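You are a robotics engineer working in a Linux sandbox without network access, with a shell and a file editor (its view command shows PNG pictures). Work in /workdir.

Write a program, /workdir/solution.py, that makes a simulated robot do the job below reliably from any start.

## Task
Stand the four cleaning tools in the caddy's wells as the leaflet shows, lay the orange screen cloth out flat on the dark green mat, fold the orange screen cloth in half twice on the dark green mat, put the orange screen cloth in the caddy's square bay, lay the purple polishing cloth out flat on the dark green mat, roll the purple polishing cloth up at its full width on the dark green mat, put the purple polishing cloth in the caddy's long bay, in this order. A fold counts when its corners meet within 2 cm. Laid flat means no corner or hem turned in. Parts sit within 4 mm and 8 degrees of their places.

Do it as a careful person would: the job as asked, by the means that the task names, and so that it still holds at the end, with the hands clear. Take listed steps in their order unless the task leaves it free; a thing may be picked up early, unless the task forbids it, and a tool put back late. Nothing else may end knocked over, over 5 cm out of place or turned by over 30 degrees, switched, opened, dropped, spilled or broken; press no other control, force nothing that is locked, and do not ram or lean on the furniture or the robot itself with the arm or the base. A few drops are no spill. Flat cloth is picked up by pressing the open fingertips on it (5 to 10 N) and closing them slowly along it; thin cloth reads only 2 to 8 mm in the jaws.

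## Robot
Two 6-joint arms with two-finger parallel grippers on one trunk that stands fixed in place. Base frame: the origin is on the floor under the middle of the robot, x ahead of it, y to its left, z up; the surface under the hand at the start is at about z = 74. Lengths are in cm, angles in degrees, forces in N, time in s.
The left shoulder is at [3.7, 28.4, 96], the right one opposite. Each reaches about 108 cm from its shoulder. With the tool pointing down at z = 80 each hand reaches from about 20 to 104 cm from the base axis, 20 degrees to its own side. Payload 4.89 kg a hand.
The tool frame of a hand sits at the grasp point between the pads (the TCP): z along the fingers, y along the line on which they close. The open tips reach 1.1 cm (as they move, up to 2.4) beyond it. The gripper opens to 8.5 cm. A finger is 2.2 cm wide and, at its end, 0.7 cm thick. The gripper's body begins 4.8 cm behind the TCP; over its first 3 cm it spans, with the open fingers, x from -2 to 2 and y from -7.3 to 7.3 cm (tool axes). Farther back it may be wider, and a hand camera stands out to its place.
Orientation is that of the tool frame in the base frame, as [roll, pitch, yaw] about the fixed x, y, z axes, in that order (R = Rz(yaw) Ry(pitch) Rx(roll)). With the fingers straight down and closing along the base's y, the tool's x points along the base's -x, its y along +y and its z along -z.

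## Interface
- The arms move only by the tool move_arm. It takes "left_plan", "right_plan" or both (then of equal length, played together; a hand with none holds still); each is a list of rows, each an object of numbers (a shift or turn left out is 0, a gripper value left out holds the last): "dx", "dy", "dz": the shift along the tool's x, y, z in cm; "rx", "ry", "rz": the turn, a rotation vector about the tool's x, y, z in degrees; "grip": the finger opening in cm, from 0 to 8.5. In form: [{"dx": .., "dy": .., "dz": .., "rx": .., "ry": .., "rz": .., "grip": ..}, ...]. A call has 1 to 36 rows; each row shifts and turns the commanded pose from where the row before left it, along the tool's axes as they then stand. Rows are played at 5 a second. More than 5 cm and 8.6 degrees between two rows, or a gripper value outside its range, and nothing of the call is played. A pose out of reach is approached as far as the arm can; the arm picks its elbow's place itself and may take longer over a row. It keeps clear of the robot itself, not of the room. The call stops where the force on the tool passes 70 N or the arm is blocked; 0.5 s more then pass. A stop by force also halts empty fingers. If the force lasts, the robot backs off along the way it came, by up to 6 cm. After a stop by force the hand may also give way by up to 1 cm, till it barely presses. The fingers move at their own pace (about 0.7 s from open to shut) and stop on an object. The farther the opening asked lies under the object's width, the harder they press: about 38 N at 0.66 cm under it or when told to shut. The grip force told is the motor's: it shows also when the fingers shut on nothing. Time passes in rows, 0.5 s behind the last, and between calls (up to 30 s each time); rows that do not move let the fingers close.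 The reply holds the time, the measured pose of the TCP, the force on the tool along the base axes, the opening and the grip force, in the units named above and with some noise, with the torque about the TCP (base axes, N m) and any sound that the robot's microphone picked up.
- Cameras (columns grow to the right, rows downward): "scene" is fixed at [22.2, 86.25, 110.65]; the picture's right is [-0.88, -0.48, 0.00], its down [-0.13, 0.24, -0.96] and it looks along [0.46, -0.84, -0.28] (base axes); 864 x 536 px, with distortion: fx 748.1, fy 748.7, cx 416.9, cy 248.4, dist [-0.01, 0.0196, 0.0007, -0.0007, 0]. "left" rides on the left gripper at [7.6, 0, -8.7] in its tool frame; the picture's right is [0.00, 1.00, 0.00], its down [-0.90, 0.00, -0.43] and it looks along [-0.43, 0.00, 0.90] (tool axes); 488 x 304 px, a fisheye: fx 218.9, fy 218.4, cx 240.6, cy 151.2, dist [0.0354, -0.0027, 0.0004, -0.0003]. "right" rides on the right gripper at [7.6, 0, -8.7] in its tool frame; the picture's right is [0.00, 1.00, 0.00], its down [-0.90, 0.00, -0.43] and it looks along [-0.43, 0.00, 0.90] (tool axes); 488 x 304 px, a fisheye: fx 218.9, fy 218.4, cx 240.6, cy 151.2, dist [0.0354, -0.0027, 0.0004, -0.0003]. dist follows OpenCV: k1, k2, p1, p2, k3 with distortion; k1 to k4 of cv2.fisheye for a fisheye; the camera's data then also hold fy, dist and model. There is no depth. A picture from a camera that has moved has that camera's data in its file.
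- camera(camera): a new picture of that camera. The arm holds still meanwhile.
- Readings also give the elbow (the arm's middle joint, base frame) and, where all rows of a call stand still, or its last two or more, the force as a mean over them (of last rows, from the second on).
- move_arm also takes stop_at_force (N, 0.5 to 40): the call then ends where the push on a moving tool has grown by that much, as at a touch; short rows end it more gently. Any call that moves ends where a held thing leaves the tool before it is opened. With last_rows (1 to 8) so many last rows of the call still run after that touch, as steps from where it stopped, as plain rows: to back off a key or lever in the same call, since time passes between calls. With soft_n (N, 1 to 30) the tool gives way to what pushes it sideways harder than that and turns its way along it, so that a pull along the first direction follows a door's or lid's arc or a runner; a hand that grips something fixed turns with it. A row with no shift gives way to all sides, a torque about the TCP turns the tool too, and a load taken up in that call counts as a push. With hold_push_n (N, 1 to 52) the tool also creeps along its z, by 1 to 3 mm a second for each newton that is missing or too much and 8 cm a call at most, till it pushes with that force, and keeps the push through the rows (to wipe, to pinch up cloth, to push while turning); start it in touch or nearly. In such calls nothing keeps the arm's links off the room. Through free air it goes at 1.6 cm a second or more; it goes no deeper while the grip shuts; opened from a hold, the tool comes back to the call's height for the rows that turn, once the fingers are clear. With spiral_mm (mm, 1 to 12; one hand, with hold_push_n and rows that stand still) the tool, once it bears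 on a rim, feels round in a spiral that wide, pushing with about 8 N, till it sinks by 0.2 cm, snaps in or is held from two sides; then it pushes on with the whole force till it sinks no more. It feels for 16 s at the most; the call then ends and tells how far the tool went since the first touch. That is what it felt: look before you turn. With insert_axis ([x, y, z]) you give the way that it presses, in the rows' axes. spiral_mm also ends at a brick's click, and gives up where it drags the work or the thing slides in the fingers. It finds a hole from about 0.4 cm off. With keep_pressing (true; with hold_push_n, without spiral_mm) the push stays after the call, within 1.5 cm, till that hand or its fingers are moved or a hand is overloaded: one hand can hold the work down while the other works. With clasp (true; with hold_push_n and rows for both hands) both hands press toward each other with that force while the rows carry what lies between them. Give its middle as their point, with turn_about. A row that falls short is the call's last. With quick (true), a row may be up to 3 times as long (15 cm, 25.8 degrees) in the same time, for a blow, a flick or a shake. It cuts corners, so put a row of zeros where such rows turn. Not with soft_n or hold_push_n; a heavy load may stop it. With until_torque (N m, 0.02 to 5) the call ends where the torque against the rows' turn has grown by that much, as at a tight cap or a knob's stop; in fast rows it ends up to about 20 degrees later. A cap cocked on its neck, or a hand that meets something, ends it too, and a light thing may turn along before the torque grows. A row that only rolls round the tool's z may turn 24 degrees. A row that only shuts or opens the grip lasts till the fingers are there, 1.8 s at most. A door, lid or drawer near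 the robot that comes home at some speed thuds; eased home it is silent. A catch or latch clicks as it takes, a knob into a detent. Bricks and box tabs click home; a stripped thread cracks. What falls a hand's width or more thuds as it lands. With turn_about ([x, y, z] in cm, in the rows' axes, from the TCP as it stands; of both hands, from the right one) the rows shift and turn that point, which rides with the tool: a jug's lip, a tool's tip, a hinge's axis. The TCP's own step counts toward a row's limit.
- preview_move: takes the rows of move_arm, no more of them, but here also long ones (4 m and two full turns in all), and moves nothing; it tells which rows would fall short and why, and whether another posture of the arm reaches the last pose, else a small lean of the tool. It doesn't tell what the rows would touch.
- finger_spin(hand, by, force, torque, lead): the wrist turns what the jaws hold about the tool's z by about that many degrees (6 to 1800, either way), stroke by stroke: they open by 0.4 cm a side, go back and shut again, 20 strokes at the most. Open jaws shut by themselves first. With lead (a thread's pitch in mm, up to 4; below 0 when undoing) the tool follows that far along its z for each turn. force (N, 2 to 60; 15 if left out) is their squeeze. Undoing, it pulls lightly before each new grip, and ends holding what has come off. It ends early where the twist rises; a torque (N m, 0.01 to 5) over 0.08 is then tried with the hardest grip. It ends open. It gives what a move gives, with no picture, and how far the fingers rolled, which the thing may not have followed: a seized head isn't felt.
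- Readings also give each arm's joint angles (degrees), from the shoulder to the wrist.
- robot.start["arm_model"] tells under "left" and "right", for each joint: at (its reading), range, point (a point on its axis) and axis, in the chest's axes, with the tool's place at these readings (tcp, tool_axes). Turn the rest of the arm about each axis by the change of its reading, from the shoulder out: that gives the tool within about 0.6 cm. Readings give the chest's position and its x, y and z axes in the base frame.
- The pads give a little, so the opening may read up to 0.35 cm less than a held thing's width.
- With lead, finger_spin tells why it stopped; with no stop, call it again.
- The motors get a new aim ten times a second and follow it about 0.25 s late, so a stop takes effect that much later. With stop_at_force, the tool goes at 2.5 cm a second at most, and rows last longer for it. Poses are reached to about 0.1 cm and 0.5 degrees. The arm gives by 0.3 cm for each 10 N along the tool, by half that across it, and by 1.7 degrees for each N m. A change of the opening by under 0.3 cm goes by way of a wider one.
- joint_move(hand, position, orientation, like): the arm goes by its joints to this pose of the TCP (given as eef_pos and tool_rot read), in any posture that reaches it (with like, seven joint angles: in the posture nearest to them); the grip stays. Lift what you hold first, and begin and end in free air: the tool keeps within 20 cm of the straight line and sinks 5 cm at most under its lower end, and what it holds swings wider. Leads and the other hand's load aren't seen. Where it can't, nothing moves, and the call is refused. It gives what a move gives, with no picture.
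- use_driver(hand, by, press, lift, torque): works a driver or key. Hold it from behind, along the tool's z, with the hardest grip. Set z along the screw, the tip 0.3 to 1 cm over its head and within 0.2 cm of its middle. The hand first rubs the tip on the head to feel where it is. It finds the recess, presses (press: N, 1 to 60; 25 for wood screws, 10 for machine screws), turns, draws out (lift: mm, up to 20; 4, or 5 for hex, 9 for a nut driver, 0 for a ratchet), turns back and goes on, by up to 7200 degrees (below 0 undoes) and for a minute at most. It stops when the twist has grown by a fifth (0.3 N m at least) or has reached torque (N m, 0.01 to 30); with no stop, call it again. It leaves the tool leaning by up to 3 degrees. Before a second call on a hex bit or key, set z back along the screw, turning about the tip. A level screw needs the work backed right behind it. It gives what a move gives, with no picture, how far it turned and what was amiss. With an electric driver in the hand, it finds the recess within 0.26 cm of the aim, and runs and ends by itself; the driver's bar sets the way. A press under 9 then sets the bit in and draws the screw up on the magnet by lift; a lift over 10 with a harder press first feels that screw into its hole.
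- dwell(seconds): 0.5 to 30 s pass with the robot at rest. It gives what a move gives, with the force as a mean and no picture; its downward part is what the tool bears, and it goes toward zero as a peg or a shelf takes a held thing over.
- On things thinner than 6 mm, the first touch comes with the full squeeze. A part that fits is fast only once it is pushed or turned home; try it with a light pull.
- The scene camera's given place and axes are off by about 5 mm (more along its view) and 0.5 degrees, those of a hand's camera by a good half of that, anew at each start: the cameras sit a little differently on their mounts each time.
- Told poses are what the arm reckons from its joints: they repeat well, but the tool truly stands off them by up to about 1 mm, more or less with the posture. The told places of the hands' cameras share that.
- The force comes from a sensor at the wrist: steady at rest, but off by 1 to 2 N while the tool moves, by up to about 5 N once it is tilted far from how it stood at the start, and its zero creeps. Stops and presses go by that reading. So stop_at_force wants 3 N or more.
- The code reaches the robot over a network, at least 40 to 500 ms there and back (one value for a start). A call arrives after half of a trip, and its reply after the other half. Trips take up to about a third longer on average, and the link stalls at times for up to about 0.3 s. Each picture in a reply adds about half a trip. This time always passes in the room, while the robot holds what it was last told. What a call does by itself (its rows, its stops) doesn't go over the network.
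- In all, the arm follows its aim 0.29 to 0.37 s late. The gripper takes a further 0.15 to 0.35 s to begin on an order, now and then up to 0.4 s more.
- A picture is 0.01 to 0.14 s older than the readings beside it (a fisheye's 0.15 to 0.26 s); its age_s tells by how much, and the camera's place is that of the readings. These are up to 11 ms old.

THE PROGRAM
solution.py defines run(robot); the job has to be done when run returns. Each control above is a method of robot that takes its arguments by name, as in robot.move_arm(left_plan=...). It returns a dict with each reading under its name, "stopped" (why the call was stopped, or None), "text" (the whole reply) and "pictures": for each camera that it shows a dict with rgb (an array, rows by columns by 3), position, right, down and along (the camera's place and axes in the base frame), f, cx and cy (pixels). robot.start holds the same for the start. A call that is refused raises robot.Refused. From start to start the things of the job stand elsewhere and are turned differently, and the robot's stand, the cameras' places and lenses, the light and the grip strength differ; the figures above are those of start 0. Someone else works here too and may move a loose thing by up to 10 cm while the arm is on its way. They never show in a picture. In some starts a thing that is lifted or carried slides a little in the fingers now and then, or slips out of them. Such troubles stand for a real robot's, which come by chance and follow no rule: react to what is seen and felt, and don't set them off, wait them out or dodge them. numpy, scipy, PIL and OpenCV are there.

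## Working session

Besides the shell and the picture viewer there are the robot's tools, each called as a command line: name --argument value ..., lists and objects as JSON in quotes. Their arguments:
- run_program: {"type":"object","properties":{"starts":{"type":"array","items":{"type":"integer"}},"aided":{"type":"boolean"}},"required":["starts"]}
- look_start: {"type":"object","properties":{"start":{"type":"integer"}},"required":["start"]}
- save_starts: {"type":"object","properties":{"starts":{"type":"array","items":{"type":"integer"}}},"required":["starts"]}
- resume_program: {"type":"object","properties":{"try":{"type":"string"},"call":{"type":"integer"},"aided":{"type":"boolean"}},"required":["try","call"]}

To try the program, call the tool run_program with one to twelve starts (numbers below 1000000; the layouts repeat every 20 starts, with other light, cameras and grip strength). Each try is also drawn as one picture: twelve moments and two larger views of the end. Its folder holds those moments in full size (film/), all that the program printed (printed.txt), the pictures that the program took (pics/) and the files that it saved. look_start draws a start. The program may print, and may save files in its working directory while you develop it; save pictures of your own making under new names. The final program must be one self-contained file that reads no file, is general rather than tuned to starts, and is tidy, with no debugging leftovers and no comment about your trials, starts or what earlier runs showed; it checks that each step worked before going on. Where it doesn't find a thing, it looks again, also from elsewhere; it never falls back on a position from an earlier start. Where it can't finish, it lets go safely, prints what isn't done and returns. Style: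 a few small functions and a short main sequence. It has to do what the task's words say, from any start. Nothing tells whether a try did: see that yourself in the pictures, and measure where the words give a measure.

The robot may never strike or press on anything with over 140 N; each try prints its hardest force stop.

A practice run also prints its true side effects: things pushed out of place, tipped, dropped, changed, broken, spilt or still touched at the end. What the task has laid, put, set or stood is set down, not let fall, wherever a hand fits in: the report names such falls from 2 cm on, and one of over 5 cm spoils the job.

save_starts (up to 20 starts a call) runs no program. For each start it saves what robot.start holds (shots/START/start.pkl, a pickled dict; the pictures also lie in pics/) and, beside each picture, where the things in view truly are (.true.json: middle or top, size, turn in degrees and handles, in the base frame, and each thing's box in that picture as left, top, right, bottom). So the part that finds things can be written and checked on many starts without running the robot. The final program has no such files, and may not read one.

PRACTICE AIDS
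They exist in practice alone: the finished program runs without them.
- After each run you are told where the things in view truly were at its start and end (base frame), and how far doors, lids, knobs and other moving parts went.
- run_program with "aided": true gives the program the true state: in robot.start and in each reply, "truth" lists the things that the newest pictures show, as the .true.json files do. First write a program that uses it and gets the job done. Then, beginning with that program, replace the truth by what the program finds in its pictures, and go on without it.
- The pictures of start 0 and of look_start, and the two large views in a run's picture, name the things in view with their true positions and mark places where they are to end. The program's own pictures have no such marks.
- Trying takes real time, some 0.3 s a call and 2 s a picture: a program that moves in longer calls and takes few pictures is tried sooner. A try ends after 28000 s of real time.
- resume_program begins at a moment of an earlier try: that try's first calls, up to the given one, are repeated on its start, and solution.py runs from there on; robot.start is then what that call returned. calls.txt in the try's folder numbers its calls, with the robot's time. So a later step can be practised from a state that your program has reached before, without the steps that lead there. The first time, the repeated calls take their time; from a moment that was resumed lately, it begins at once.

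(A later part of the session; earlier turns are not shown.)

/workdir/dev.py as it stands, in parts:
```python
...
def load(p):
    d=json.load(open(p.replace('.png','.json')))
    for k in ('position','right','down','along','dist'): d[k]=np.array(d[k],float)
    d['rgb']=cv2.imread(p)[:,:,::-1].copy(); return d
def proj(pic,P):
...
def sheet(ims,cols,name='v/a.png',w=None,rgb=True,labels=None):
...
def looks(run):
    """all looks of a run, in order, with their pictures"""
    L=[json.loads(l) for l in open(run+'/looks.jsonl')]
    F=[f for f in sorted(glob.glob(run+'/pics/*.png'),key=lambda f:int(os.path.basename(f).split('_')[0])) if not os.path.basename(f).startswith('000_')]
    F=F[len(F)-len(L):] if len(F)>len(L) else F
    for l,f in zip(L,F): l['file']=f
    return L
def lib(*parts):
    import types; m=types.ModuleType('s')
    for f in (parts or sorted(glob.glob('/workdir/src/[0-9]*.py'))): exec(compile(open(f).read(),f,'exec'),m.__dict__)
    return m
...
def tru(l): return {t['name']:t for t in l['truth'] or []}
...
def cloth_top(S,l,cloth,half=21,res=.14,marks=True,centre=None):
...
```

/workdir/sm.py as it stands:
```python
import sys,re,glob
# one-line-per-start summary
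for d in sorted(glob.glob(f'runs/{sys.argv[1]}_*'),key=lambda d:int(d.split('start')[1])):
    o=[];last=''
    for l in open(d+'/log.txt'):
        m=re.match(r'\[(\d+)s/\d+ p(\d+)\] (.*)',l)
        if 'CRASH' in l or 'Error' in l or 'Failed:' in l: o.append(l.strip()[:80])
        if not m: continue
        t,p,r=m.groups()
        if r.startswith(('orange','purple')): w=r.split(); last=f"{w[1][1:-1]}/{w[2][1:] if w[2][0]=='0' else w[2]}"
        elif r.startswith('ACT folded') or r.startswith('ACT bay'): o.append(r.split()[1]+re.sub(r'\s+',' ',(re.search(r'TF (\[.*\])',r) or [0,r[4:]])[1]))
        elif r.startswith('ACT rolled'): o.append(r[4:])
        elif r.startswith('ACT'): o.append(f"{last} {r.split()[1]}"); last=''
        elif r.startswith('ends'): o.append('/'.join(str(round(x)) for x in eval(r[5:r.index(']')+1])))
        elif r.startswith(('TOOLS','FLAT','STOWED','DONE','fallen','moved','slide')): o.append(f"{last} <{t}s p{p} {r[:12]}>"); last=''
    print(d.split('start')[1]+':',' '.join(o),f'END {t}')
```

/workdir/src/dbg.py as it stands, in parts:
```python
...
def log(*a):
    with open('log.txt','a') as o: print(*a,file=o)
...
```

```bash
cd /workdir; python3 sm.py 028; cat runs/028_start7/log.txt | cut -c1-260 | sed -n 1,200p
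```

```text
0:  <210s p35 TOOLS done> 14.8/.32 open 17.5/.32 open 5.6/.8 lay 3.5/.88 drag 2.6/.92 smooth 2.6/.92 drag 2.9/.91 smooth 2.6/.91 lay 0.5/1.0 <580s p52 FLAT 1.0> folded[ 0.3 0.9 25.8 25.9 26.4 26.5] folded[1.4 2.3 2.3 2.3 2.8 3.6] bay[0.5 0.9 1. 3.9 4.4 4.4]  <716s p62 STOWED True> 22.2/.28 open 11.3/.53 open 6.2/.85 lay 2.5/.97 drag 1.8/.98 smooth 1.7/.97 drag 2.5/.96 smooth 1.1/.99 lay 2.9/.95 <1185s p84 FLAT 0.95> 33/34 28/28 22/23 18/19 15/15 10/10 6/6 rolled 5.98 25.97 bay[0.5 0.9 1. 3.9 4.4 4.4]  <1448s p111 STOWED False> END 1448
1:  <185s p35 TOOLS done> 22.7/.17 open 19.2/.37 open 15.3/.57 lay 3.7/.93 drag 1.1/1.01 smooth 3.0/.93 drag 1.2/.98 smooth 0.6/.99 <520s p55 FLAT 0.99> folded[ 0.3 1.5 25. 25.1 26.5 26.5] folded[0.2 1.8 1.8 1.9 2. 2.7] bay[0.8 4.1 5.5 5.9 9. 9.2]  <638s p65 STOWED True> 21.3/.28 open 9.9/.61 lay 8.1/.82 lay 4.1/.9 lay 2.3/.96 drag 1.6/1.01 smooth 2.6/.95 drag 1.2/.98 smooth 1.2/.97 lay 4.3/.93 drag 2.8/.95 smooth 1.6/.96 drag 1.3/.99 smooth 25.1/.17 <1163s p98 FLAT 0.17> END 1163
2:  <174s p35 TOOLS done> 17.5/.32 open 2.2/.91 drag 0.8/1.0 <360s p44 FLAT 1.0> folded[ 1.2 1.5 25.4 25.5 26.6 26.7] folded[1. 1.1 1.8 1.8 2.2 2.7] bay[ 2. 2.9 12.4 14.2 15.3 17.1]  <468s p54 STOWED False> 21.2/.28 open 17.5/.28 open 17.7/.4 open 18.8/.39 open 18.4/.24 open 8.4/.61 <1202s p85 FLAT 0.61> END 1202
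3:  <188s p35 TOOLS done> 20.7/.2 open 14.8/.47 open 10.0/.7 lay 2.7/.91 drag 1.5/.98 smooth 1.5/.98 drag 0.6/1.02 <523s p52 FLAT 1.02> folded[ 0.7 1.8 24.9 25.7 26.7 27.4] folded[1.1 2.4 2.5 2.9 3.4 3.6] bay[1.3 2.8 2.9 4.3 4.4 5.5]  <652s p62 STOWED False> 21.3/.31 open 20.5/.33 open 12.6/.46 open 9.1/.69 open 13.7/.52 <1181s p85 FLAT 0.52> END 1181
4:  <203s p35 TOOLS done> 19.5/.27 open 17.5/.47 open 12.4/.6 lay 6.2/.7 lay 3.0/.91 drag 0.7/1.01 <565s p52 FLAT 1.01> folded[ 1.2 1.4 25.2 25.2 26. 26.2] folded[1.1 3.3 3.3 4.1 4.7 5.7] bay[0.8 2.9 3. 4.2 7. 7. ]  <701s p62 STOWED False> 22.0/.27 open 5.8/.8 lay 1.7/.98 lay 1.7/.95 lay 3.9/.93 lay 3.1/.91 lay 4.5/.86 lay 4.4/.83 lay 5.3/.82 lay 3.3/.96 lay 13.7/.49 <1156s p83 FLAT 0.49> END 1156
5:  <183s p35 TOOLS done> 20.3/.27 open 4.7/.9 drag 3.3/.97 smooth 8.0/.77 lay 1.0/.99 drag 1.3/1.01 smooth 2.5/.92 drag 1.1/.98 smooth 2.7/.92 lay 2.7/.93 drag 1.3/1.01 smooth 1.1/.97 drag 0.4/1.0 <548s p56 FLAT 1.0> folded[ 1.3 3.8 24.6 25.8 26.7 27.9] folded[0.5 0.6 1.1 3.6 4.1 4.5] bay[1.8 3.2 3.8 4. 5.2 5.4]  <661s p66 STOWED False> 21.1/.32 open 10.0/.61 lay 1.1/.99 lay 3.7/.94 lay 3.2/.98 drag 2.6/1.0 smooth 4.3/.91 drag 2.8/.99 smooth 3.6/.93 lay 5.8/.88 drag 4.6/.91 smooth 3.2/.95 drag 3.6/.95 smooth 12.8/.47 open 14.4/.39 <1266s p94 FLAT 0.39> END 1266
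6:  <182s p35 TOOLS done> 20.1/.23 open 8.8/.66 lay 9.7/.62 open 11.4/.64 lay 12.7/.59 open 4.9/.77 lay 3.0/.91 drag 1.2/.99 smooth 3.1/.89 drag 1.1/.97 <671s p59 FLAT 0.97> folded[ 1.2 2.7 24.9 25.9 25.9 26.8] folded[1.3 1.4 1.6 1.8 2.2 2.6] bay[1.4 1.7 5.3 5.7 6.3 6.9]  <806s p69 STOWED False> 23.3/.27 open 14.3/.45 open 10.2/.68 lay 8.8/.75 lay 9.8/.71 <1202s p86 FLAT 0.71> END 1202
7:  <183s p35 TOOLS done> 17.9/.31 open CRASH Traceback (most recent call last): <run_path>.Failed: the orange screen cloth was not found 21.5/.27 open 24.3/.22 open 22.6/.21 open 27.4/.2 open 26.2/.24 open CRASH Traceback (most recent call last): <run_path>.Failed: the purple polishing cloth was not found END 868
8:  <158s p27 fallen keybo> CRASH Traceback (most recent call last): <run_path>.Failed: the keyboard brush was not found END 168
9:  <198s p35 TOOLS done> 16.6/.27 open 20.6/.34 open 21.3/.28 open 6.4/.68 lay 7.0/.65 open 17.4/.5 <686s p58 FLAT 0.5> 23.3/.27 open 2.2/.94 drag 2.1/.98 smooth 2.7/.92 lay 2.8/.89 drag 1.1/.99 smooth 1.4/.97 drag 1.6/.99 smooth 2.9/.91 lay 4.2/.89 drag 1.5/.96 smooth 2.9/.94 drag 3.1/.93 smooth 1.3/.98 lay 3.4/.93 drag 0.8/.98 <1144s p79 FLAT 0.98> 30/30 25/25 24/24 23/24 20/21 18/18 14/13 10/10 10/11 11/11 10/10 rolled 10.37 25.41 bay[ 3.3 3.6 4.6 7.3 7.9 11.2]  <1513s p119 STOWED False> END 1513
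10:  <199s p35 TOOLS done> 21.8/.25 open 5.9/.83 lay 1.5/.99 drag 1.3/1.01 smooth 0.8/1.01 <383s p45 FLAT 1.01> folded[ 0.8 2.2 24.5 24.6 26.1 26.3] folded[1. 1.8 2. 2.1 2.1 2.3] bay[1.9 2.1 3.8 4. 5.1 5.5]  <512s p55 STOWED False> 20.2/.33 open 15.6/.5 open 13.6/.55 open 10.6/.62 lay 1.0/.99 lay 2.0/.95 lay 1.9/.97 drag 0.6/1.0 centre 0.6/1.0 centre 0.3/1.01 centre 0.2/1.01 centre 0.2/1.01 <1158s p87 FLAT 1.01> 30/29 25/26 22/22 18/18 14/14 10/9 6/6 rolled 6.23 25.83 bay[1.9 2.1 3.8 4. 5.1 5.5]  <1385s p114 STOWED False> END 1385
11:  <195s p35 TOOLS done> 18.3/.2 open 18.3/.34 open 4.1/.83 lay 4.0/.8 lay 6.8/.76 lay 5.6/.81 lay 2.4/.96 drag 2.4/.98 smooth 20.5/.16 open 22.0/.14 <720s p70 FLAT 0.14> bay[2.3 2.5 5.9 6.8 7.5 8.8]  <740s p72 STOWED False> 26.2/.21 open 21.3/.38 open 15.8/.41 open 10.9/.6 lay 1.8/.96 lay 1.9/.94 <1170s p93 FLAT 0.94> 32/28 25/22 19/16 14/10 10/5 8/0 rolled 7.88 13.36 bay[1.8 2.4 3.5 5. 5.3 7. ]  <1403s p118 STOWED False> END 1403
[29s/41 p11] 7 {'open': 6, 'apex': False, 'roll': (1.4, 4.4, 22, 7.5, 5.3)}
[42s/62 p13] swab tube 0.85 true-est [-0.02 -0.15] z [74.0, 82.5] tilt 0
[48s/67 p13] width 2.65
[59s/81 p16] over well [0.01, 0.01] 0.95 true-est [ 0.01 -0.03] z [80.5, 89.0] tilt 0
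[63s/87 p16] down [-0.02, -0.02, 0.5]
[70s/95 p17] seated 0.8 0 true-est [-0.07 -0.07] z [74.4, 82.9] tilt 0
[77s/103 p19] screen cleaner bottle 0.57 true-est [-0.02 -0.09] z [74.0, 86.4] tilt 0
[86s/110 p19] width 3.56
[97s/127 p22] over well [0.05, 0.02] 0.86 true-est [-0.03  0.12] z [80.5, 92.9] tilt 0
[101s/132 p22] down [-0.01, -0.1, 0.53]
[108s/138 p23] seated 0.7 0 true-est [-0.09 -0.08] z [74.4, 86.8] tilt 0
[115s/146 p25] keyboard brush 0.63 true-est [-0.13 -0.15] z [74.0, 86.1] tilt 0
[122s/152 p25] width 2.31
[133s/167 p28] over well [-0.0, -0.04] 0.95 true-est [-0.11  0.1 ] z [80.4, 92.6] tilt 0
[137s/171 p28] down [-0.07, -0.0, 0.47]
[144s/178 p29] seated 0.73 0 true-est [-0.12 -0.06] z [74.4, 86.5] tilt 0
[152s/188 p31] air blower 0.87 true-est [-0.06 -0.11] z [74.0, 86.6] tilt 0
[161s/195 p31] width 4.03
[172s/209 p34] over well [0.01, -0.09] 0.76 true-est [ 0.04 -0.  ] z [80.4, 93.1] tilt 1
[177s/214 p34] down [0.0, -0.07, 0.48]
[183s/220 p35] seated 0.89 0 true-est [-0.07 -0.09] z [74.4, 87.0] tilt 0
[183s/220 p35] TOOLS done
[189s/228 p36] orange [17.9] 0.31 0.0 T [11.7  8.4  6.3 19.8] top 5.4 open 0.3
[189s/228 p36] ACT open
[195s/235 p36] touch [0.26]
[200s/252 p36] pinched [0.68] [0.19]
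[215s/293 p37] tail 31.12 T [14.5 11.7 21.8 20.2] top 4.6 open 0.39
[219s/302 p37] touch [0.45]
[231s/340 p37] pinched [0.29] [0.34]
[237s/362 p37] taut 24.35 26.38 [(-0.4, 0.31), (0.9, 0.23)]
   TXT 239.9 left hand out of reach, approached as far as the arm can: row 10 (row 10: the arm would meet the robot's body; short by 0.7 cm and 0.0 degrees)
[252s/408 p39] next 16.18 T [10.4  9.6 22.6 20.1] top 27.5 open 0.12
CRASH Traceback (most recent call last):
  File "solution.py", line 1498, in guarded
    try: f()
         ~^^
  File "solution.py", line 1511, in orange
    P=lay_flat(rig,ORANGE,mat,mat.centre+[-7,33]); say(rig,'FLAT',area(P)/np.prod(ORANGE.size))
  File "solution.py", line 1215, in lay_flat
    points = find_cloth(rig, cloth, mat, near)
  File "solution.py", line 905, in find_cloth
    raise Failed(f"the {cloth.name} was not found")
<run_path>.Failed: the orange screen cloth was not found

[313s/480 p52] purple [21.5] 0.27 0.0 T [14.9 10.8  7.5 15. ] top 6.5 open 0.29
[313s/480 p52] ACT open
[319s/486 p52] touch [0.33]
[326s/504 p52] pinched [0.21] [0.24]
[340s/555 p53] tail 34.15 T [29.7 10.3 21.7 15.6] top 4.9 open 0.41
[355s/577 p53] touch [0.26]
[365s/617 p53] pinched [0.39] [0.15]
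[377s/677 p54] tail 23.89 T [10.1 11.4 22.7  4.1] top 5.1 open 0.32
[389s/699 p54] touch [0.49]
[399s/726 p54] pinched [0.36] [0.35]
[414s/774 p55] tail 37.38 T [23.4  9.4 32.5 18.1] top 3.2 open 0.32
[419s/788 p55] touch [0.13]
[435s/830 p55] pinched [0.31] [0.04]
[442s/855 p55] taut 34.36 37.8 [(-0.1, 0.31), (0.2, 0.31)]
   TXT 444.2 left hand out of reach, approached as far as the arm can: row 7 (row 7: the arm can't take that pose from this posture; short by 2.5 cm and 0.0 degrees)
[476s/920 p59] purple [24.3] 0.22 0.0 T [15.5 15.1  9.4  9.4] top 6.2 open 0.24
[476s/920 p59] ACT open
[480s/930 p59] touch [-0.3]
[504s/1011 p59] pinched [0.0] [-8.55]
[511s/1034 p59] touch [0.4]
[525s/1091 p59] pinched [0.44] [-2.53]
   STOP 526.4 stopped in row 5 (left hand): the held thing left the tool; the commanded pose is now the measured one
[538s/1124 p61] purple [22.6] 0.21 0.0 T [11.4 13.3  8.4  8.4] top 5.8 open 0.23
[538s/1124 p61] ACT open
[543s/1134 p61] touch [0.28]
[558s/1209 p61] pinched [0.31] [0.18]
[572s/1302 p62] tail 35.17 T [28.3 14.2 24.5 11.3] top 4.8 open 0.28
[584s/1362 p62] touch [0.28]
[596s/1450 p62] pinched [0.47] [0.16]
[612s/1545 p63] tail 35.9 T [24.3  8.4 30.5 14.8] top 4.5 open 0.28
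[617s/1569 p63] touch [0.34]
[627s/1620 p63] pinched [0.44] [0.26]
[634s/1664 p63] taut 32.95 36.5 [(-0.6, 0.44), (0.8, 0.36)]
   TXT 636.5 left hand out of reach, approached as far as the arm can: row 7 (row 7: the arm can't take that pose from this posture; short by 0.7 cm and 0.0 degrees)
[666s/1758 p67] purple [27.4] 0.2 2.7 T [15.1  8.9 11.5  7.5] top 7.6 open 0.21
[666s/1758 p67] ACT open
[671s/1770 p67] touch [0.37]
[681s/1838 p67] pinched [0.31] [0.28]
[693s/1925 p68] tail 27.17 T [19.8  9.7 18.5 10.2] top 6.2 open 0.23
[705s/1949 p68] touch [1.21]
[711s/1991 p68] pinched [0.39] [0.23]
[726s/2067 p69] tail 35.61 T [32.5 13.7 25.4 11. ] top 4.6 open 0.38
[733s/2091 p69] touch [0.3]
[743s/2141 p69] pinched [0.47] [0.19]
[750s/2186 p69] taut 32.56 34.76 [(0.5, 0.39), (-0.3, 0.39)]
   TXT 753.0 left hand out of reach, approached as far as the arm can: row 12 (row 12: the arm would meet the robot's body; short by 1.3 cm and 0.0 degrees)
[766s/2232 p71] next 14.42 T [28.1 11.5 27.5 15.3] top 30.3 open 0.11
[784s/2264 p73] purple [26.2] 0.24 0.0 T [13.5  8.2 15.2 12.4] top 6.3 open 0.25
[784s/2264 p73] ACT open
[789s/2274 p73] touch [0.37]
[794s/2293 p73] pinched [0.99] [0.28]
[806s/2337 p74] tail 35.83 T [30.9 13.8 26.6 12.7] top 4.3 open 0.41
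[812s/2363 p74] touch [0.34]
[821s/2405 p74] pinched [0.44] [0.22]
[828s/2429 p74] taut 32.83 35.16 [(-0.5, 0.96), (0.8, 0.39)]
   TXT 831.3 left hand out of reach, approached as far as the arm can: row 12 (row 12: the arm would meet the robot's body; short by 1.0 cm and 0.0 degrees)
[845s/2489 p76] next 17.84 T [24.5  8.1 26.6 13.2] top 29.8 open 0.11
   TXT 848.0 right hand out of reach, approached as far as the arm can: row 11 (row 11: the arm would meet the other arm; short by 0.7 cm and 2.0 degrees)
   TXT 850.7 right hand out of reach, approached as far as the arm can: row 1 (row 1: the arm would meet the other arm; short by 0.5 cm and 0.0 degrees)
[851s/2512 p76] touch [16.77]
   TXT 851.8 right hand out of reach, approached as far as the arm can: row 1 (row 1: the arm would meet the robot's body; short by 0.0 cm and 0.0 degrees)
[852s/2515 p76] pinched [4.29] [16.43]
   TXT 858.2 right hand out of reach, approached as far as the arm can: row 4 (row 4: the arm would meet the other arm; short by 2.6 cm and 3.0 degrees)
   TXT 859.2 right hand out of reach, approached as far as the arm can: row 1 (row 1: the arm would meet the other arm; short by 0.4 cm and 0.0 degrees)
[859s/2539 p76] touch [17.76]
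   TXT 860.2 right hand out of reach, approached as far as the arm can: row 1 (row 1: the arm would meet the robot's body; short by 0.0 cm and 0.0 degrees)
[860s/2542 p76] pinched [5.36] [17.25]
   TXT 865.5 right hand out of reach, approached as far as the arm can: row 4 (row 4: the arm would meet the other arm; short by 3.0 cm and 1.0 degrees)
   TXT 867.5 right hand out of reach, approached as far as the arm can: row 1 (row 1: the arm would meet the other arm; short by 0.5 cm and 0.0 degrees)
[868s/2563 p76] touch [18.68]
   TXT 868.5 right hand out of reach, approached as far as the arm can: row 1 (row 1: the arm would meet the robot's body; short by 0.0 cm and 0.0 degrees)
[868s/2566 p76] pinched [6.99] [17.7]
   TXT 873.1 left hand out of reach, approached as far as the arm can: row 1 (row 1: the arm would meet the robot's body; short by 3.6 cm and 6.0 degrees)
   STOP 876.6 stopped in row 6 (right hand): the force on the tool passed its limit at 78 N (the readings are from after the stop) (hand on the other arm); the commanded pose is now the measured one
   STOP 878.0 stopped in row 4 (right hand): the force on the tool passed its limit at 78 N (the readings are from after the stop) (hand on the other arm); the commanded pose is now the measured one
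   TXT 880.4 left hand out of reach, approached as far as the arm can: row 5 (row 5: the arm would meet the other arm; short by 1.3 cm and 5.0 degrees)
   STOP 884.0 stopped in row 5 (left hand): the force on the tool passed its limit at 92 N (the readings are from after the stop) (hand on the other arm); the commanded pose is now the measured one
   TXT 886.2 left hand out of reach, approached as far as the arm can: row 4 (row 4: the arm would meet the other arm; short by 1.2 cm and 5.0 degrees)
   STOP 889.1 stopped in row 4 (left hand): the force on the tool passed its limit at 94 N (the readings are from after the stop) (hand on the other arm); the commanded pose is now the measured one
   STOP 891.8 stopped in row 4 (right hand): the force on the tool passed its limit at 114 N (the readings are from after the stop) (hand on the other arm); the commanded pose is now the measured one
   STOP 894.6 stopped in row 4 (left hand): the force on the tool passed its limit at 77 N (the readings are from after the stop) (hand on the other arm); the commanded pose is now the measured one
   STOP 896.1 stopped in row 4 (left hand): the force on the tool passed its limit at 80 N (the readings are from after the stop) (hand on the other arm); the commanded pose is now the measured one
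CRASH Traceback (most recent call last):
  File "solution.py", line 1498, in guarded
    try: f()
         ~^^
  File "solution.py", line 1521, in purple
    P=lay_flat(rig,PURPLE,mat,mat.centre+[16,32]); say(rig,'FLAT',area(P)/np.prod(PURPLE.size))
  File "solution.py", line 1215, in lay_flat
    points = find_cloth(rig, cloth, mat, near)
  File "solution.py", line 905, in find_cloth
    raise Failed(f"the {cloth.name} was not found")
<run_path>.Failed: the purple polishing cloth was not found
```

View /workdir/runs/028_start7/film.png

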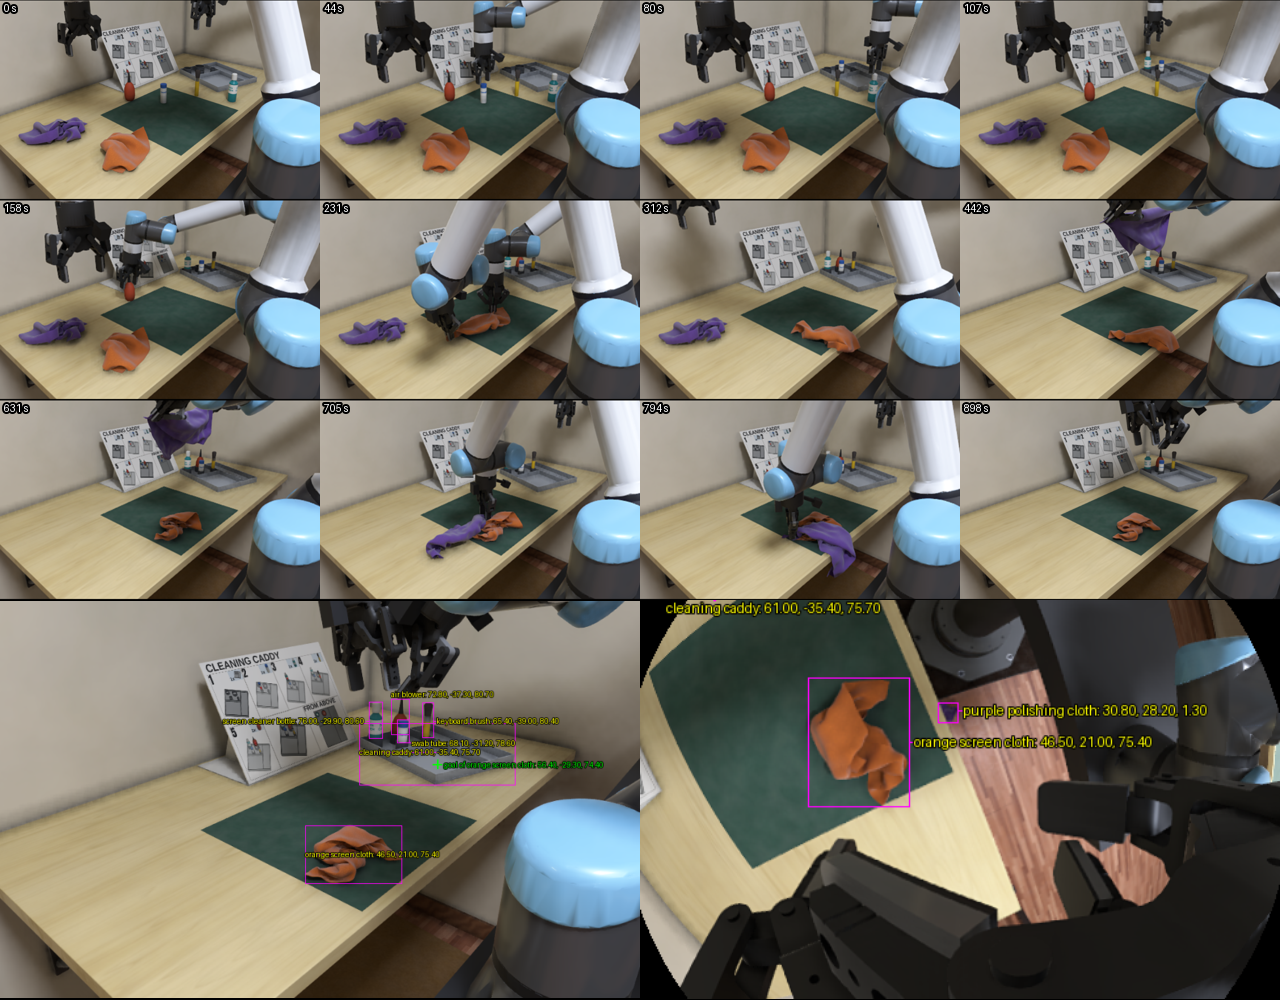

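```bash
cd /workdir && cat ex.py; cat dev.py; grep -h -E "SNAP|ACT (folded|bay)|pinched|FLAT" runs/028_start2/log.txt | sed -n '/FLAT/,$p' | head -24 | cut -c1-260
```

```text
import sys,re
from dev import *
S=lib()
# ex.py run O|P w cols [from to]: all looks, scene crops and top views
run=glob.glob('runs/'+sys.argv[1]+'*')[0]; c=S.ORANGE if sys.argv[2]=='O' else S.PURPLE; w=int(sys.argv[3]); n=int(sys.argv[4])
a=int(sys.argv[5]) if len(sys.argv)>5 else 0; b=int(sys.argv[6]) if len(sys.argv)>6 else 999
A={int(m[1])-1:m[2] for m in re.finditer(r'p(\d+)\] (?:ACT|SNAP) (\S+)',open(run+'/log.txt').read())}
ims=[];lab=[];H=int(os.environ.get('H',110))
for l in looks(run):
    if l.get('cloth')!=c.name or not a<=l['n']<=b: continue
    if l['hand']=='scene':
        if os.environ.get('NS'): continue
        p=load(l['file']); t=tru(l).get(c.name)
        if not t: continue
        u,v=proj(p,t['centre']).astype(int); u=min(max(u,H),864-H); v=min(max(v,H),536-H)
        im=cv2.resize(np.clip(p['rgb']*1.4,0,255).astype(np.uint8)[v-H:v+H,u-H:u+H],(600,600),interpolation=cv2.INTER_CUBIC)
    elif 'ends_at' in l['by'] and not os.environ.get('E'): continue
    else:
        h=float(os.environ.get('HALF',17 if c is S.ORANGE else 22)); im=cloth_top(S,l,c,half=h,res=h/200,marks=False)
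    ims.append(im); lab.append(f"{l['n']} {A.get(l['n'],'')}")
sheet(ims,n,w=w,labels=lab)
import json,cv2,numpy as np,glob,os,pickle
def load(p):
    d=json.load(open(p.replace('.png','.json')))
    for k in ('position','right','down','along','dist'): d[k]=np.array(d[k],float)
    d['rgb']=cv2.imread(p)[:,:,::-1].copy(); return d
def proj(pic,P):
    P=np.asarray(P,float); q=(P-pic['position'])@np.array([pic['right'],pic['down'],pic['along']]).T
    k=pic['dist']
    if pic['model']=='fisheye':
        r=np.hypot(q[...,0],q[...,1])+1e-9; t=np.arctan2(r,q[...,2]); t2=t*t
        s=t*(1+t2*(k[0]+t2*(k[1]+t2*(k[2]+t2*k[3]))))/r; x,y=q[...,0]*s,q[...,1]*s
    else:
        a,b=q[...,0]/q[...,2],q[...,1]/q[...,2]; r=a*a+b*b; s=1+r*(k[0]+r*(k[1]+r*k[4]))
        x=a*s+2*k[2]*a*b+k[3]*(r+2*a*a); y=b*s+k[2]*(r+2*b*b)+2*k[3]*a*b
    return np.stack([pic['cx']+pic['f']*x,pic['cy']+pic['fy']*y],-1)
def top(pic,c,half,z,res=0.05,yaw=0):
    """up = +x, left = +y"""
    g=np.arange(half,-half,-res); X,Y=np.meshgrid(g,g,indexing='ij'); a=np.radians(yaw)
    P=np.stack([c[0]+X*np.cos(a)-Y*np.sin(a),c[1]+X*np.sin(a)+Y*np.cos(a),0*X+z],-1)
    uv=proj(pic,P).astype(np.float32)
    return cv2.remap(pic['rgb'],uv[...,0],uv[...,1],cv2.INTER_CUBIC)
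def sheet(ims,cols,name='v/a.png',w=None,rgb=True,labels=None):
    if w: ims=[cv2.resize(i,(w,int(round(i.shape[0]*w/i.shape[1]))),interpolation=cv2.INTER_AREA) for i in ims]
    H=max(i.shape[0] for i in ims);W=max(i.shape[1] for i in ims)
    rows=-(-len(ims)//cols); o=np.zeros((rows*H,cols*W,3),np.uint8)
    for k,i in enumerate(ims):
        if i.ndim==2: i=np.dstack([i]*3)
        o[k//cols*H:k//cols*H+i.shape[0],k%cols*W:k%cols*W+i.shape[1]]=i
        if labels: cv2.putText(o,str(labels[k]),(k%cols*W+4,k//cols*H+H-6),0,.45,(255,0,0),1,cv2.LINE_AA)
    cv2.imwrite(name,o[:,:,::-1] if rgb else o)
def looks(run):
    """all looks of a run, in order, with their pictures"""
    L=[json.loads(l) for l in open(run+'/looks.jsonl')]
    F=[f for f in sorted(glob.glob(run+'/pics/*.png'),key=lambda f:int(os.path.basename(f).split('_')[0])) if not os.path.basename(f).startswith('000_')]
    F=F[len(F)-len(L):] if len(F)>len(L) else F
    for l,f in zip(L,F): l['file']=f
    return L
def lib(*parts):
    import types; m=types.ModuleType('s')
    for f in (parts or sorted(glob.glob('/workdir/src/[0-9]*.py'))): exec(compile(open(f).read(),f,'exec'),m.__dict__)
    return m
def view(S,l,mount=None):
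    return S.View(load(l['file']),np.array(l['mount']) if mount is None else mount,S.Pose(np.array(l['pos']),S.Rotation.from_euler('xyz',l['rot'],degrees=True),l['width']))
def u8(v): return np.clip(v.rgb,0,255).astype(np.uint8)
def tru(l): return {t['name']:t for t in l['truth'] or []}
np.set_printoptions(precision=2,suppress=True,linewidth=200)
def cloth_top(S,l,cloth,half=21,res=.14,marks=True,centre=None):
    v=view(S,l); P,whole=S.spot_cloth(v,cloth); c=centre if centre is not None else (S.middle_of(P) if P is not None else v.eye[:2])
    G=S.grid(c,half,res)[::-1,::-1]; im=np.clip(S.sample(v.rgb,v.pixels(S.at(G,74.2)))*(1.1 if cloth is S.ORANGE else 1.5),0,255).astype(np.uint8)
    px=lambda p:tuple(np.round(((c+half-np.array(p)[:2])/res)[::-1]).astype(int).tolist())
    if marks and P is not None:
        for p in P[::3]: cv2.circle(im,px(p),0,(255,255,255))
        if S.area(P)>.6*np.prod(cloth.size):
            K=S.spread_corners(P,cloth.size); cv2.polylines(im,[np.array([px(k) for k in K])],True,(255,255,0))
    t=tru(l).get(cloth.name)
    if t:
        for k in t['own_corners']: cv2.circle(im,px(k),2,(0,255,0),-1)
    return im
[360s/750 p44] FLAT 1.0
[375s/778 p44] pinched [0.24, 0.21] [0.21, 0.16]
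[376s/783 p45] SNAP pinch [[86.4, -16.4, 74.7], [63.1, -16.7, 74.6], [62.9, 8.6, 74.7], [85.2, 10.2, 74.1]] 75.9 [0.24, 0.21]
[381s/801 p46] SNAP hang [[63.6, -11.6, 76.5], [63.3, -9.0, 76.0], [83.7, 5.2, 76.8], [83.1, 4.2, 76.1]] 89.1 [0.24, 0.21]
[400s/835 p47] ACT folded [27.27, 13.59] [1.1, 0.41, 0.79, 0.39] TF [ 1.2  1.5 25.4 25.5 26.6 26.7] top 2.1
[411s/861 p47] pinched [0.35] [0.31]
[412s/865 p48] SNAP pinch [[61.8, -13.5, 75.0], [63.0, -14.0, 74.4], [83.0, -0.2, 74.4], [83.0, -1.6, 74.1]] 77.3 [0.35, 8.5]
[416s/882 p49] SNAP hang [[69.3, -5.3, 77.4], [70.7, -3.8, 77.0], [70.8, 0.4, 76.3], [73.5, 0.3, 77.5]] 93.7 [0.32, 8.5]
[431s/922 p50] ACT folded [14.47, 14.92] [1.25, 1.46, 1.19, 1.24] TF [1.  1.1 1.8 1.8 2.2 2.7] top 3.3
[444s/955 p50] pinched [0.28] [0.43]
[452s/979 p51] SNAP over [[57.3, -59.2, 80.6], [58.9, -58.3, 80.0], [68.6, -54.8, 100.6], [69.1, -56.0, 100.1]] 108.2 [8.5, 0.28]
[459s/1002 p52] SNAP low [[57.1, -59.5, 74.2], [59.7, -58.2, 74.7], [71.5, -54.4, 74.5], [73.4, -54.8, 74.6]] 79.4 [8.5, 0.28]
[464s/1012 p53] SNAP set [[57.1, -59.5, 74.2], [59.7, -58.2, 74.7], [71.5, -54.4, 74.5], [73.5, -54.8, 74.6]] 79.3 [8.5, 3.99]
[468s/1016 p54] ACT bay [8.53, 12.33] TF [ 2.   2.9 12.4 14.2 15.3 17.1] top 5.3
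[484s/1042 p55] pinched [0.32] [0.41]
[518s/1128 p56] pinched [0.0] [0.24]
[535s/1195 p56] pinched [0.28] [0.28]
[565s/1300 p57] pinched [0.45] [0.3]
[610s/1533 p60] pinched [0.45] [0.28]
[640s/1634 p61] pinched [0.28] [0.73]
[679s/1757 p62] pinched [0.63] [0.37]
[706s/1878 p63] pinched [0.84] [0.31]
[751s/2037 p66] pinched [0.59] [0.24]
[784s/2167 p67] pinched [0.45] [0.33]
```

```bash
cd /workdir && cat > mx.py <<'E'
import sys,re
from dev import *
S=lib()
# mx.py run starts(comma) O|P w cols tagregex : looks with matching tags over several starts
c=S.ORANGE if sys.argv[3]=='O' else S.PURPLE; w=int(sys.argv[4]); n=int(sys.argv[5]); pat=re.compile(sys.argv[6])
ims=[];lab=[];H=int(os.environ.get('H',90))
for st in sys.argv[2].split(','):
  run=f'runs/{sys.argv[1]}_start{st}'
  A={int(m[1])-1:m[2] for m in re.finditer(r'p(\d+)\] (?:ACT |SNAP )?((?<=ACT )\S+|(?<=SNAP )\S+|FLAT|tail|next|taut|ends)',open(run+'/log.txt').read())}
  for l in looks(run):
    if l.get('cloth')!=c.name or not pat.fullmatch(A.get(l['n'],'-')): continue
    if l['hand']=='scene':
        p=load(l['file']); t=tru(l).get(c.name)
        if not t: continue
        u,v=proj(p,t['centre']).astype(int); u=min(max(u,H),864-H); v=min(max(v,H),536-H)
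        im=cv2.resize(np.clip(p['rgb']*1.4,0,255).astype(np.uint8)[v-H:v+H,u-H:u+H],(600,600),interpolation=cv2.INTER_CUBIC)
    else:
        h=float(os.environ.get('HALF',17 if c is S.ORANGE else 22)); im=cloth_top(S,l,c,half=h,res=h/200,marks=False)
    ims.append(im); lab.append(f"{st}:{l['n']} {A.get(l['n'],'')}")
sheet(ims,n,w=w,labels=lab)
E
python3 mx.py 028 0,1,2,3,4,5,6,10 O 200 8 'FLAT|folded|bay'
```

```text
(no output)
```

View /workdir/v/a.png

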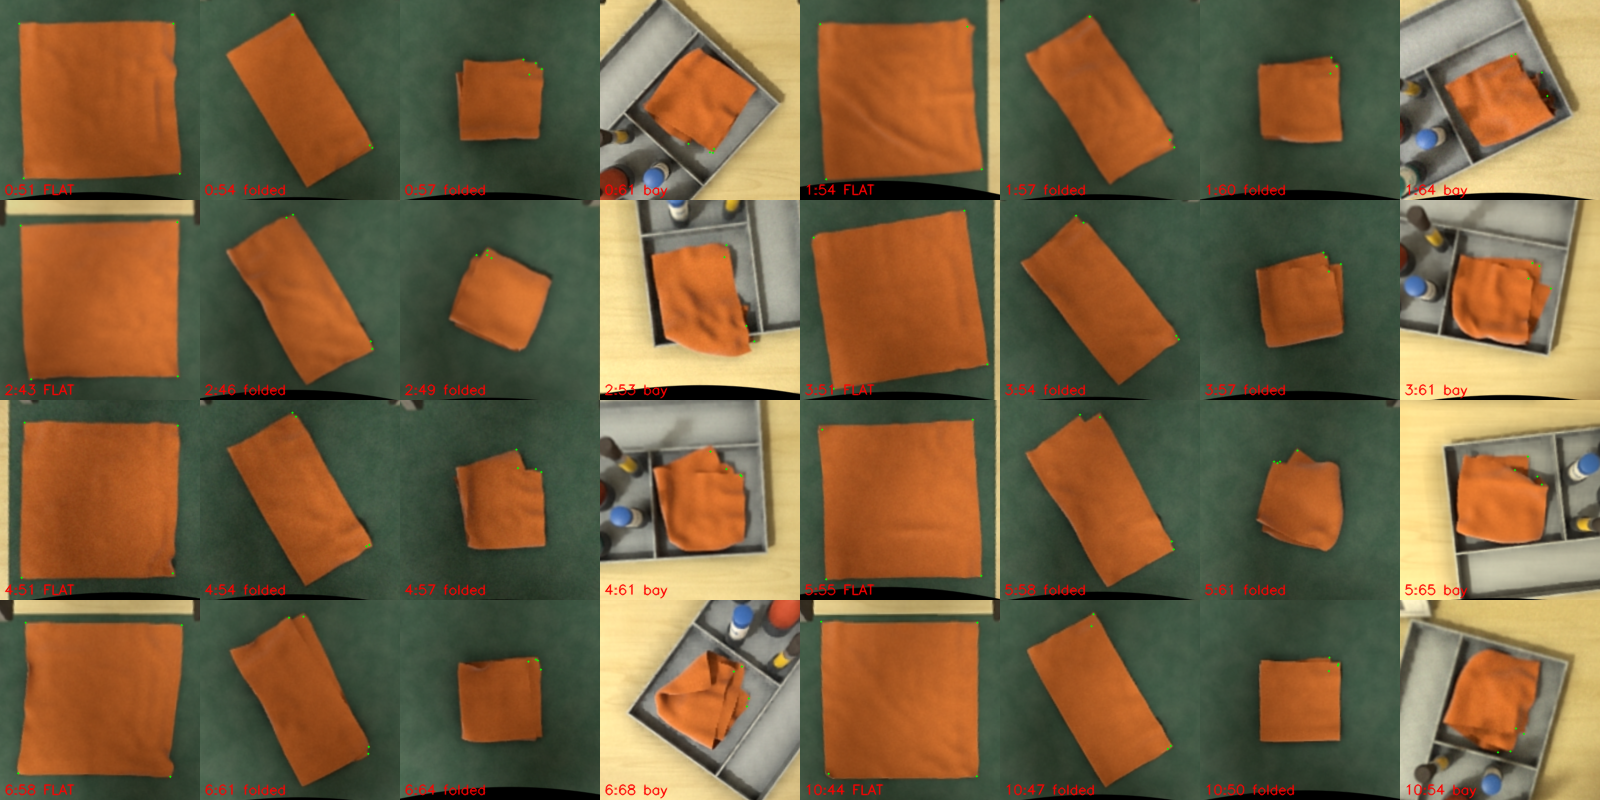

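```bash
cd /workdir && python3 mx.py 028 0,1,3,5,6,11 O 190 9 'FLAT|drag|smooth|lay'; grep -h -E "\] orange " runs/028_start{1,5}/log.txt | cut -c1-120
```

```text
[190s/241 p36] orange [22.7] 0.17 0.0 T [ 7.7  8.5  1.9 16.9] top 9.1 open 0.15
[309s/525 p41] orange [19.2] 0.37 0.0 T [15.2 10.2 21.  15.3] top 4.3 open 0.36
[405s/822 p46] orange [15.3] 0.57 3.57 T [15.5 23.5 25.4 22. ] top 2.3 open 0.56
[443s/904 p48] orange [3.7] 0.93 3.99 T [24.5 20.5 24.4 26.6] top 2.5 open 0.91
[460s/924 p50] orange [1.1] 1.01 4.14 T [26.2 24.2 25.6 26.6] top 1.1 open 0.98
[481s/955 p52] orange [3.0] 0.93 4.07 T [26.2 21.9 24.2 26.6] top 1.6 open 0.9
[501s/981 p54] orange [1.2] 0.98 3.98 T [26.3 24.8 24.1 26.8] top 1.0 open 0.95
[520s/1012 p55] orange [0.6] 0.99 4.06 T [26.4 25.1 24.4 26.6] top 1.1 open 0.96
[189s/218 p36] orange [20.3] 0.27 0.0 T [12.3  8.5  4.4 21.3] top 4.8 open 0.26
[300s/508 p41] orange [4.7] 0.9 3.61 T [22.5 23.8 25.7 21.7] top 2.0 open 0.87
[318s/533 p43] orange [3.3] 0.97 4.19 T [22.6 26.5 26.4 23.5] top 1.9 open 0.95
[342s/577 p45] orange [8.0] 0.77 3.6 T [20.2 26.  26.  18.5] top 3.5 open 0.75
[377s/681 p47] orange [1.0] 0.99 4.24 T [24.9 26.2 25.9 24.8] top 2.5 open 0.97
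[396s/704 p48] orange [1.3] 1.01 4.21 T [24.4 26.7 26.3 25.1] top 2.5 open 0.99
[416s/735 p49] orange [2.5] 0.92 3.73 T [23.5 26.8 26.2 23.7] top 2.4 open 0.9
[434s/760 p50] orange [1.1] 0.98 4.26 T [25.4 26.7 26.5 24.1] top 2.4 open 0.94
[454s/793 p51] orange [2.7] 0.92 3.63 T [23.3 26.8 26.5 23.7] top 2.3 open 0.9
[489s/874 p53] orange [2.7] 0.93 3.59 T [24.9 24.2 25.8 24.3] top 2.8 open 0.92
[508s/899 p54] orange [1.3] 1.01 4.2 T [25.1 26.1 26.4 24.8] top 2.0 open 1.0
[528s/924 p55] orange [1.1] 0.97 4.37 T [25.1 26.8 26.1 25. ] top 1.8 open 0.94
[548s/953 p56] orange [0.4] 1.0 4.42 T [25.8 26.6 26.4 25.6] top 1.9 open 0.97
```

View /workdir/v/a.png

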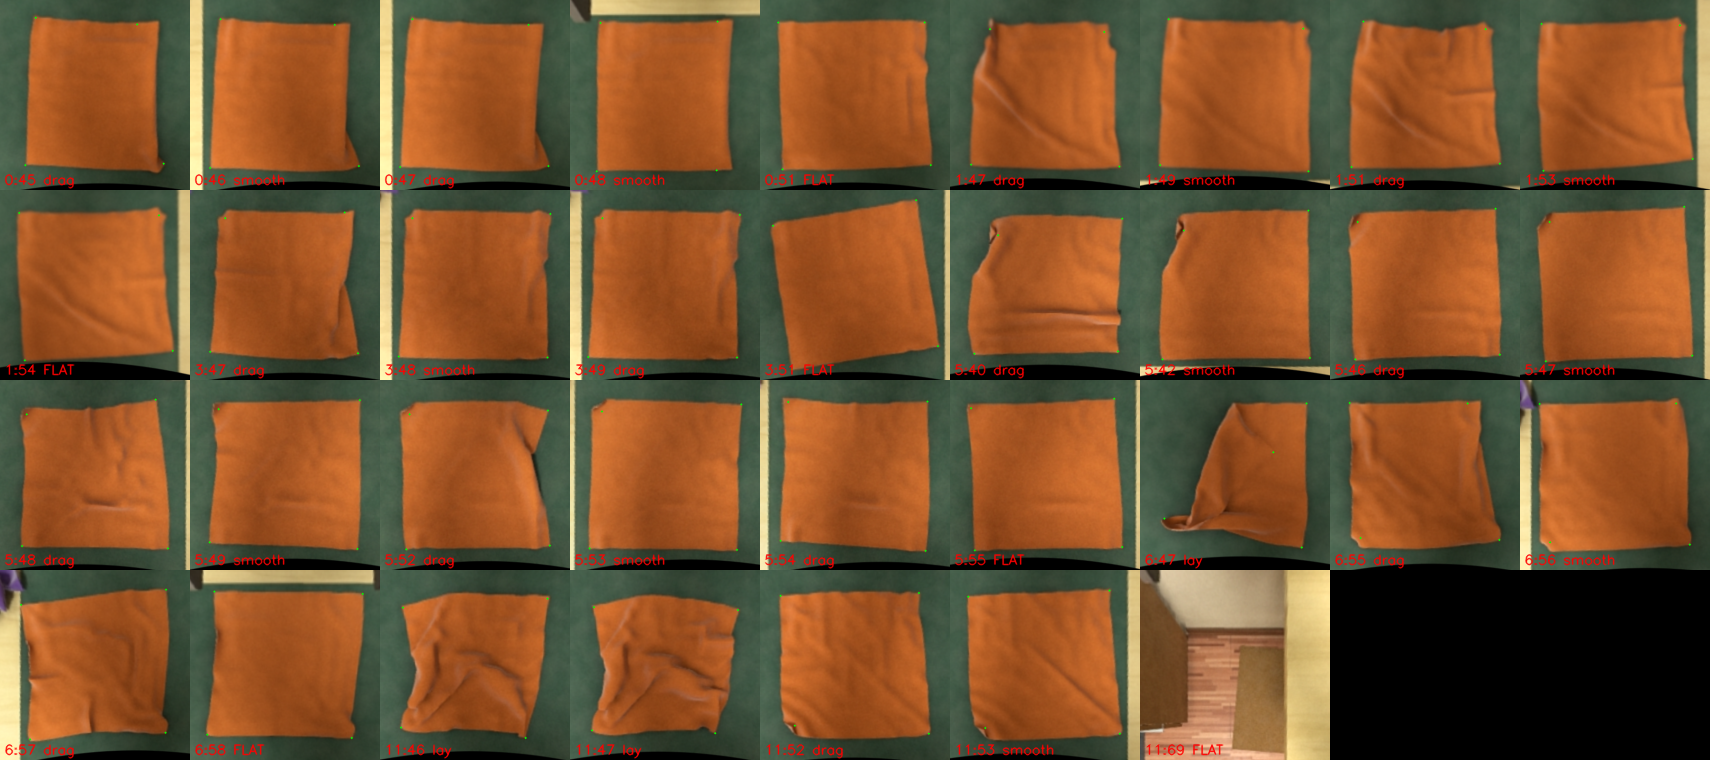

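```bash
cd /workdir && cat > zc.py <<'E'
import sys
from dev import *
S=lib()
# zc.py run O|P st:n:cornerdir ...   zoom on a corner (fl, fr, nl, nr)
c=S.ORANGE if sys.argv[2]=='O' else S.PURPLE; ims=[];lab=[]
for a in sys.argv[3:]:
    st,n,d=a.split(':'); l=looks(f'runs/{sys.argv[1]}_start{st}')[int(n)]
    K=np.array(tru(l)[c.name]['own_corners']); k=K[np.argmax(K[:,:2]@[1 if d[0]=='f' else -1,1 if d[1]=='l' else -1])]
    ims.append(cloth_top(S,l,c,half=5,res=.04,marks=False,centre=k[:2])); lab.append(f'{a} z{k[2]-74:.1f}')
sheet(ims,6,w=220,labels=lab)
E
python3 zc.py 028 O 5:46:fl 5:47:fl 5:49:fl 5:53:fl 5:54:fl 5:55:fl 11:53:nl 1:49:fr 1:54:fr 3:48:fl 6:56:nl 4:51:nr; cp v/a.png v/b.png; python3 mx.py 028 0,1,4,5,9 P 170 10 'FLAT|drag|smooth|lay'; python3 - <<'E'
import json
l=[json.loads(x) for x in open('/workdir/runs/028_start5/looks.jsonl')][55]
print([t for t in l['truth'] if 'orange' in t['name']])
l=[json.loads(x) for x in open('/workdir/runs/028_start0/looks.jsonl')]
for n in (57,61,105,110): print([t for t in l[n]['truth'] if 'cloth' in t['name']])
E
```

```text
[{'name': 'orange screen cloth', 'centre': [74.1, -1.2, 74.1], 'corners': [[87.8, -13.5, 74.2], [86.1, 12.2, 75.9], [60.6, 11.5, 74.1], [61.2, -14.9, 74.1]], 'top_z': 75.9, 'own_corners': [[87.8, -13.5, 74.2], [61.2, -14.9, 74.1], [60.6, 11.5, 74.1], [86.1, 12.2, 75.9]], 'lies_open': 0.97}]
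[{'name': 'orange screen cloth', 'centre': [64.2, 1.8, 74.7], 'corners': [[70.1, -5.6, 74.1], [71.1, 7.5, 75.9], [58.2, 7.9, 76.9], [58.4, -4.6, 74.1]], 'top_z': 76.9, 'own_corners': [[70.1, -5.6, 74.1], [69.1, -3.5, 74.1], [71.7, -2.4, 74.3], [71.1, -4.6, 74.1]], 'lies_open': 0.27}, {'name': 'purple polishing cloth', 'centre': [86.5, 33.8, 75.8], 'corners': [[97.1, 36.1, 74.7], [80.6, 43.2, 75.9], [79.8, 27.7, 74.3], [86.7, 22.9, 74.1]], 'top_z': 79.1, 'own_corners': [[82.1, 31.4, 74.1], [86.7, 22.9, 74.1], [93.9, 29.3, 74.3], [84.5, 34.3, 78.7]], 'lies_open': 0.28}]
[{'name': 'orange screen cloth', 'centre': [71.5, -51.9, 75.4], 'corners': [[79.5, -52.1, 77.0], [70.9, -42.4, 74.6], [62.8, -54.5, 75.0], [73.3, -61.5, 75.7]], 'top_z': 77.6, 'own_corners': [[62.9, -54.0, 75.0], [64.3, -50.4, 74.5], [63.5, -54.7, 74.5], [62.8, -54.5, 75.0]], 'lies_open': 0.27}, {'name': 'purple polishing cloth', 'centre': [86.5, 33.8, 75.8], 'corners': [[97.1, 36.1, 74.7], [80.6, 43.2, 75.9], [79.8, 27.7, 74.3], [86.7, 22.9, 74.1]], 'top_z': 79.1, 'own_corners': [[82.1, 31.4, 74.1], [86.7, 22.9, 74.1], [93.9, 29.3, 74.3], [84.5, 34.3, 78.7]], 'lies_open': 0.28}]
[{'name': 'orange screen cloth', 'centre': [71.5, -51.9, 75.4], 'corners': [[79.5, -52.1, 77.0], [70.9, -42.4, 74.6], [62.8, -54.5, 75.0], [73.3, -61.5, 75.7]], 'top_z': 77.6, 'own_corners': [[62.9, -54.0, 75.0], [64.3, -50.4, 74.5], [63.5, -54.7, 74.5], [62.8, -54.5, 75.0]], 'lies_open': 0.27}, {'name': 'purple polishing cloth', 'centre': [58.1, 1.9, 75.6], 'corners': [[61.9, -9.9, 74.2], [60.7, 14.4, 75.3], [55.3, 14.4, 74.1], [56.0, -10.0, 74.1]], 'top_z': 77.9, 'own_corners': [[56.0, -10.0, 74.1], [55.3, 14.4, 74.1], [58.7, 13.4, 76.7], [59.2, -6.8, 75.5]], 'lies_open': 0.18}]
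[{'name': 'orange screen cloth', 'centre': [71.5, -51.9, 75.4], 'corners': [[79.6, -52.0, 76.7], [70.9, -42.4, 74.6], [62.8, -54.5, 75.0], [73.4, -61.5, 75.7]], 'top_z': 77.5, 'own_corners': [[62.9, -54.0, 75.0], [64.3, -50.4, 74.5], [63.5, -54.7, 74.5], [62.8, -54.5, 75.0]], 'lies_open': 0.27}, {'name': 'purple polishing cloth', 'centre': [74.2, -38.6, 76.5], 'corners': [[82.6, -46.2, 75.4], [68.7, -28.5, 74.6], [65.9, -32.1, 75.0], [77.6, -47.9, 77.7]], 'top_z': 79.5, 'own_corners': [[68.1, -34.6, 74.5], [74.9, -46.8, 77.0], [80.2, -47.7, 76.9], [68.2, -32.5, 75.2]], 'lies_open': 0.19}]
```

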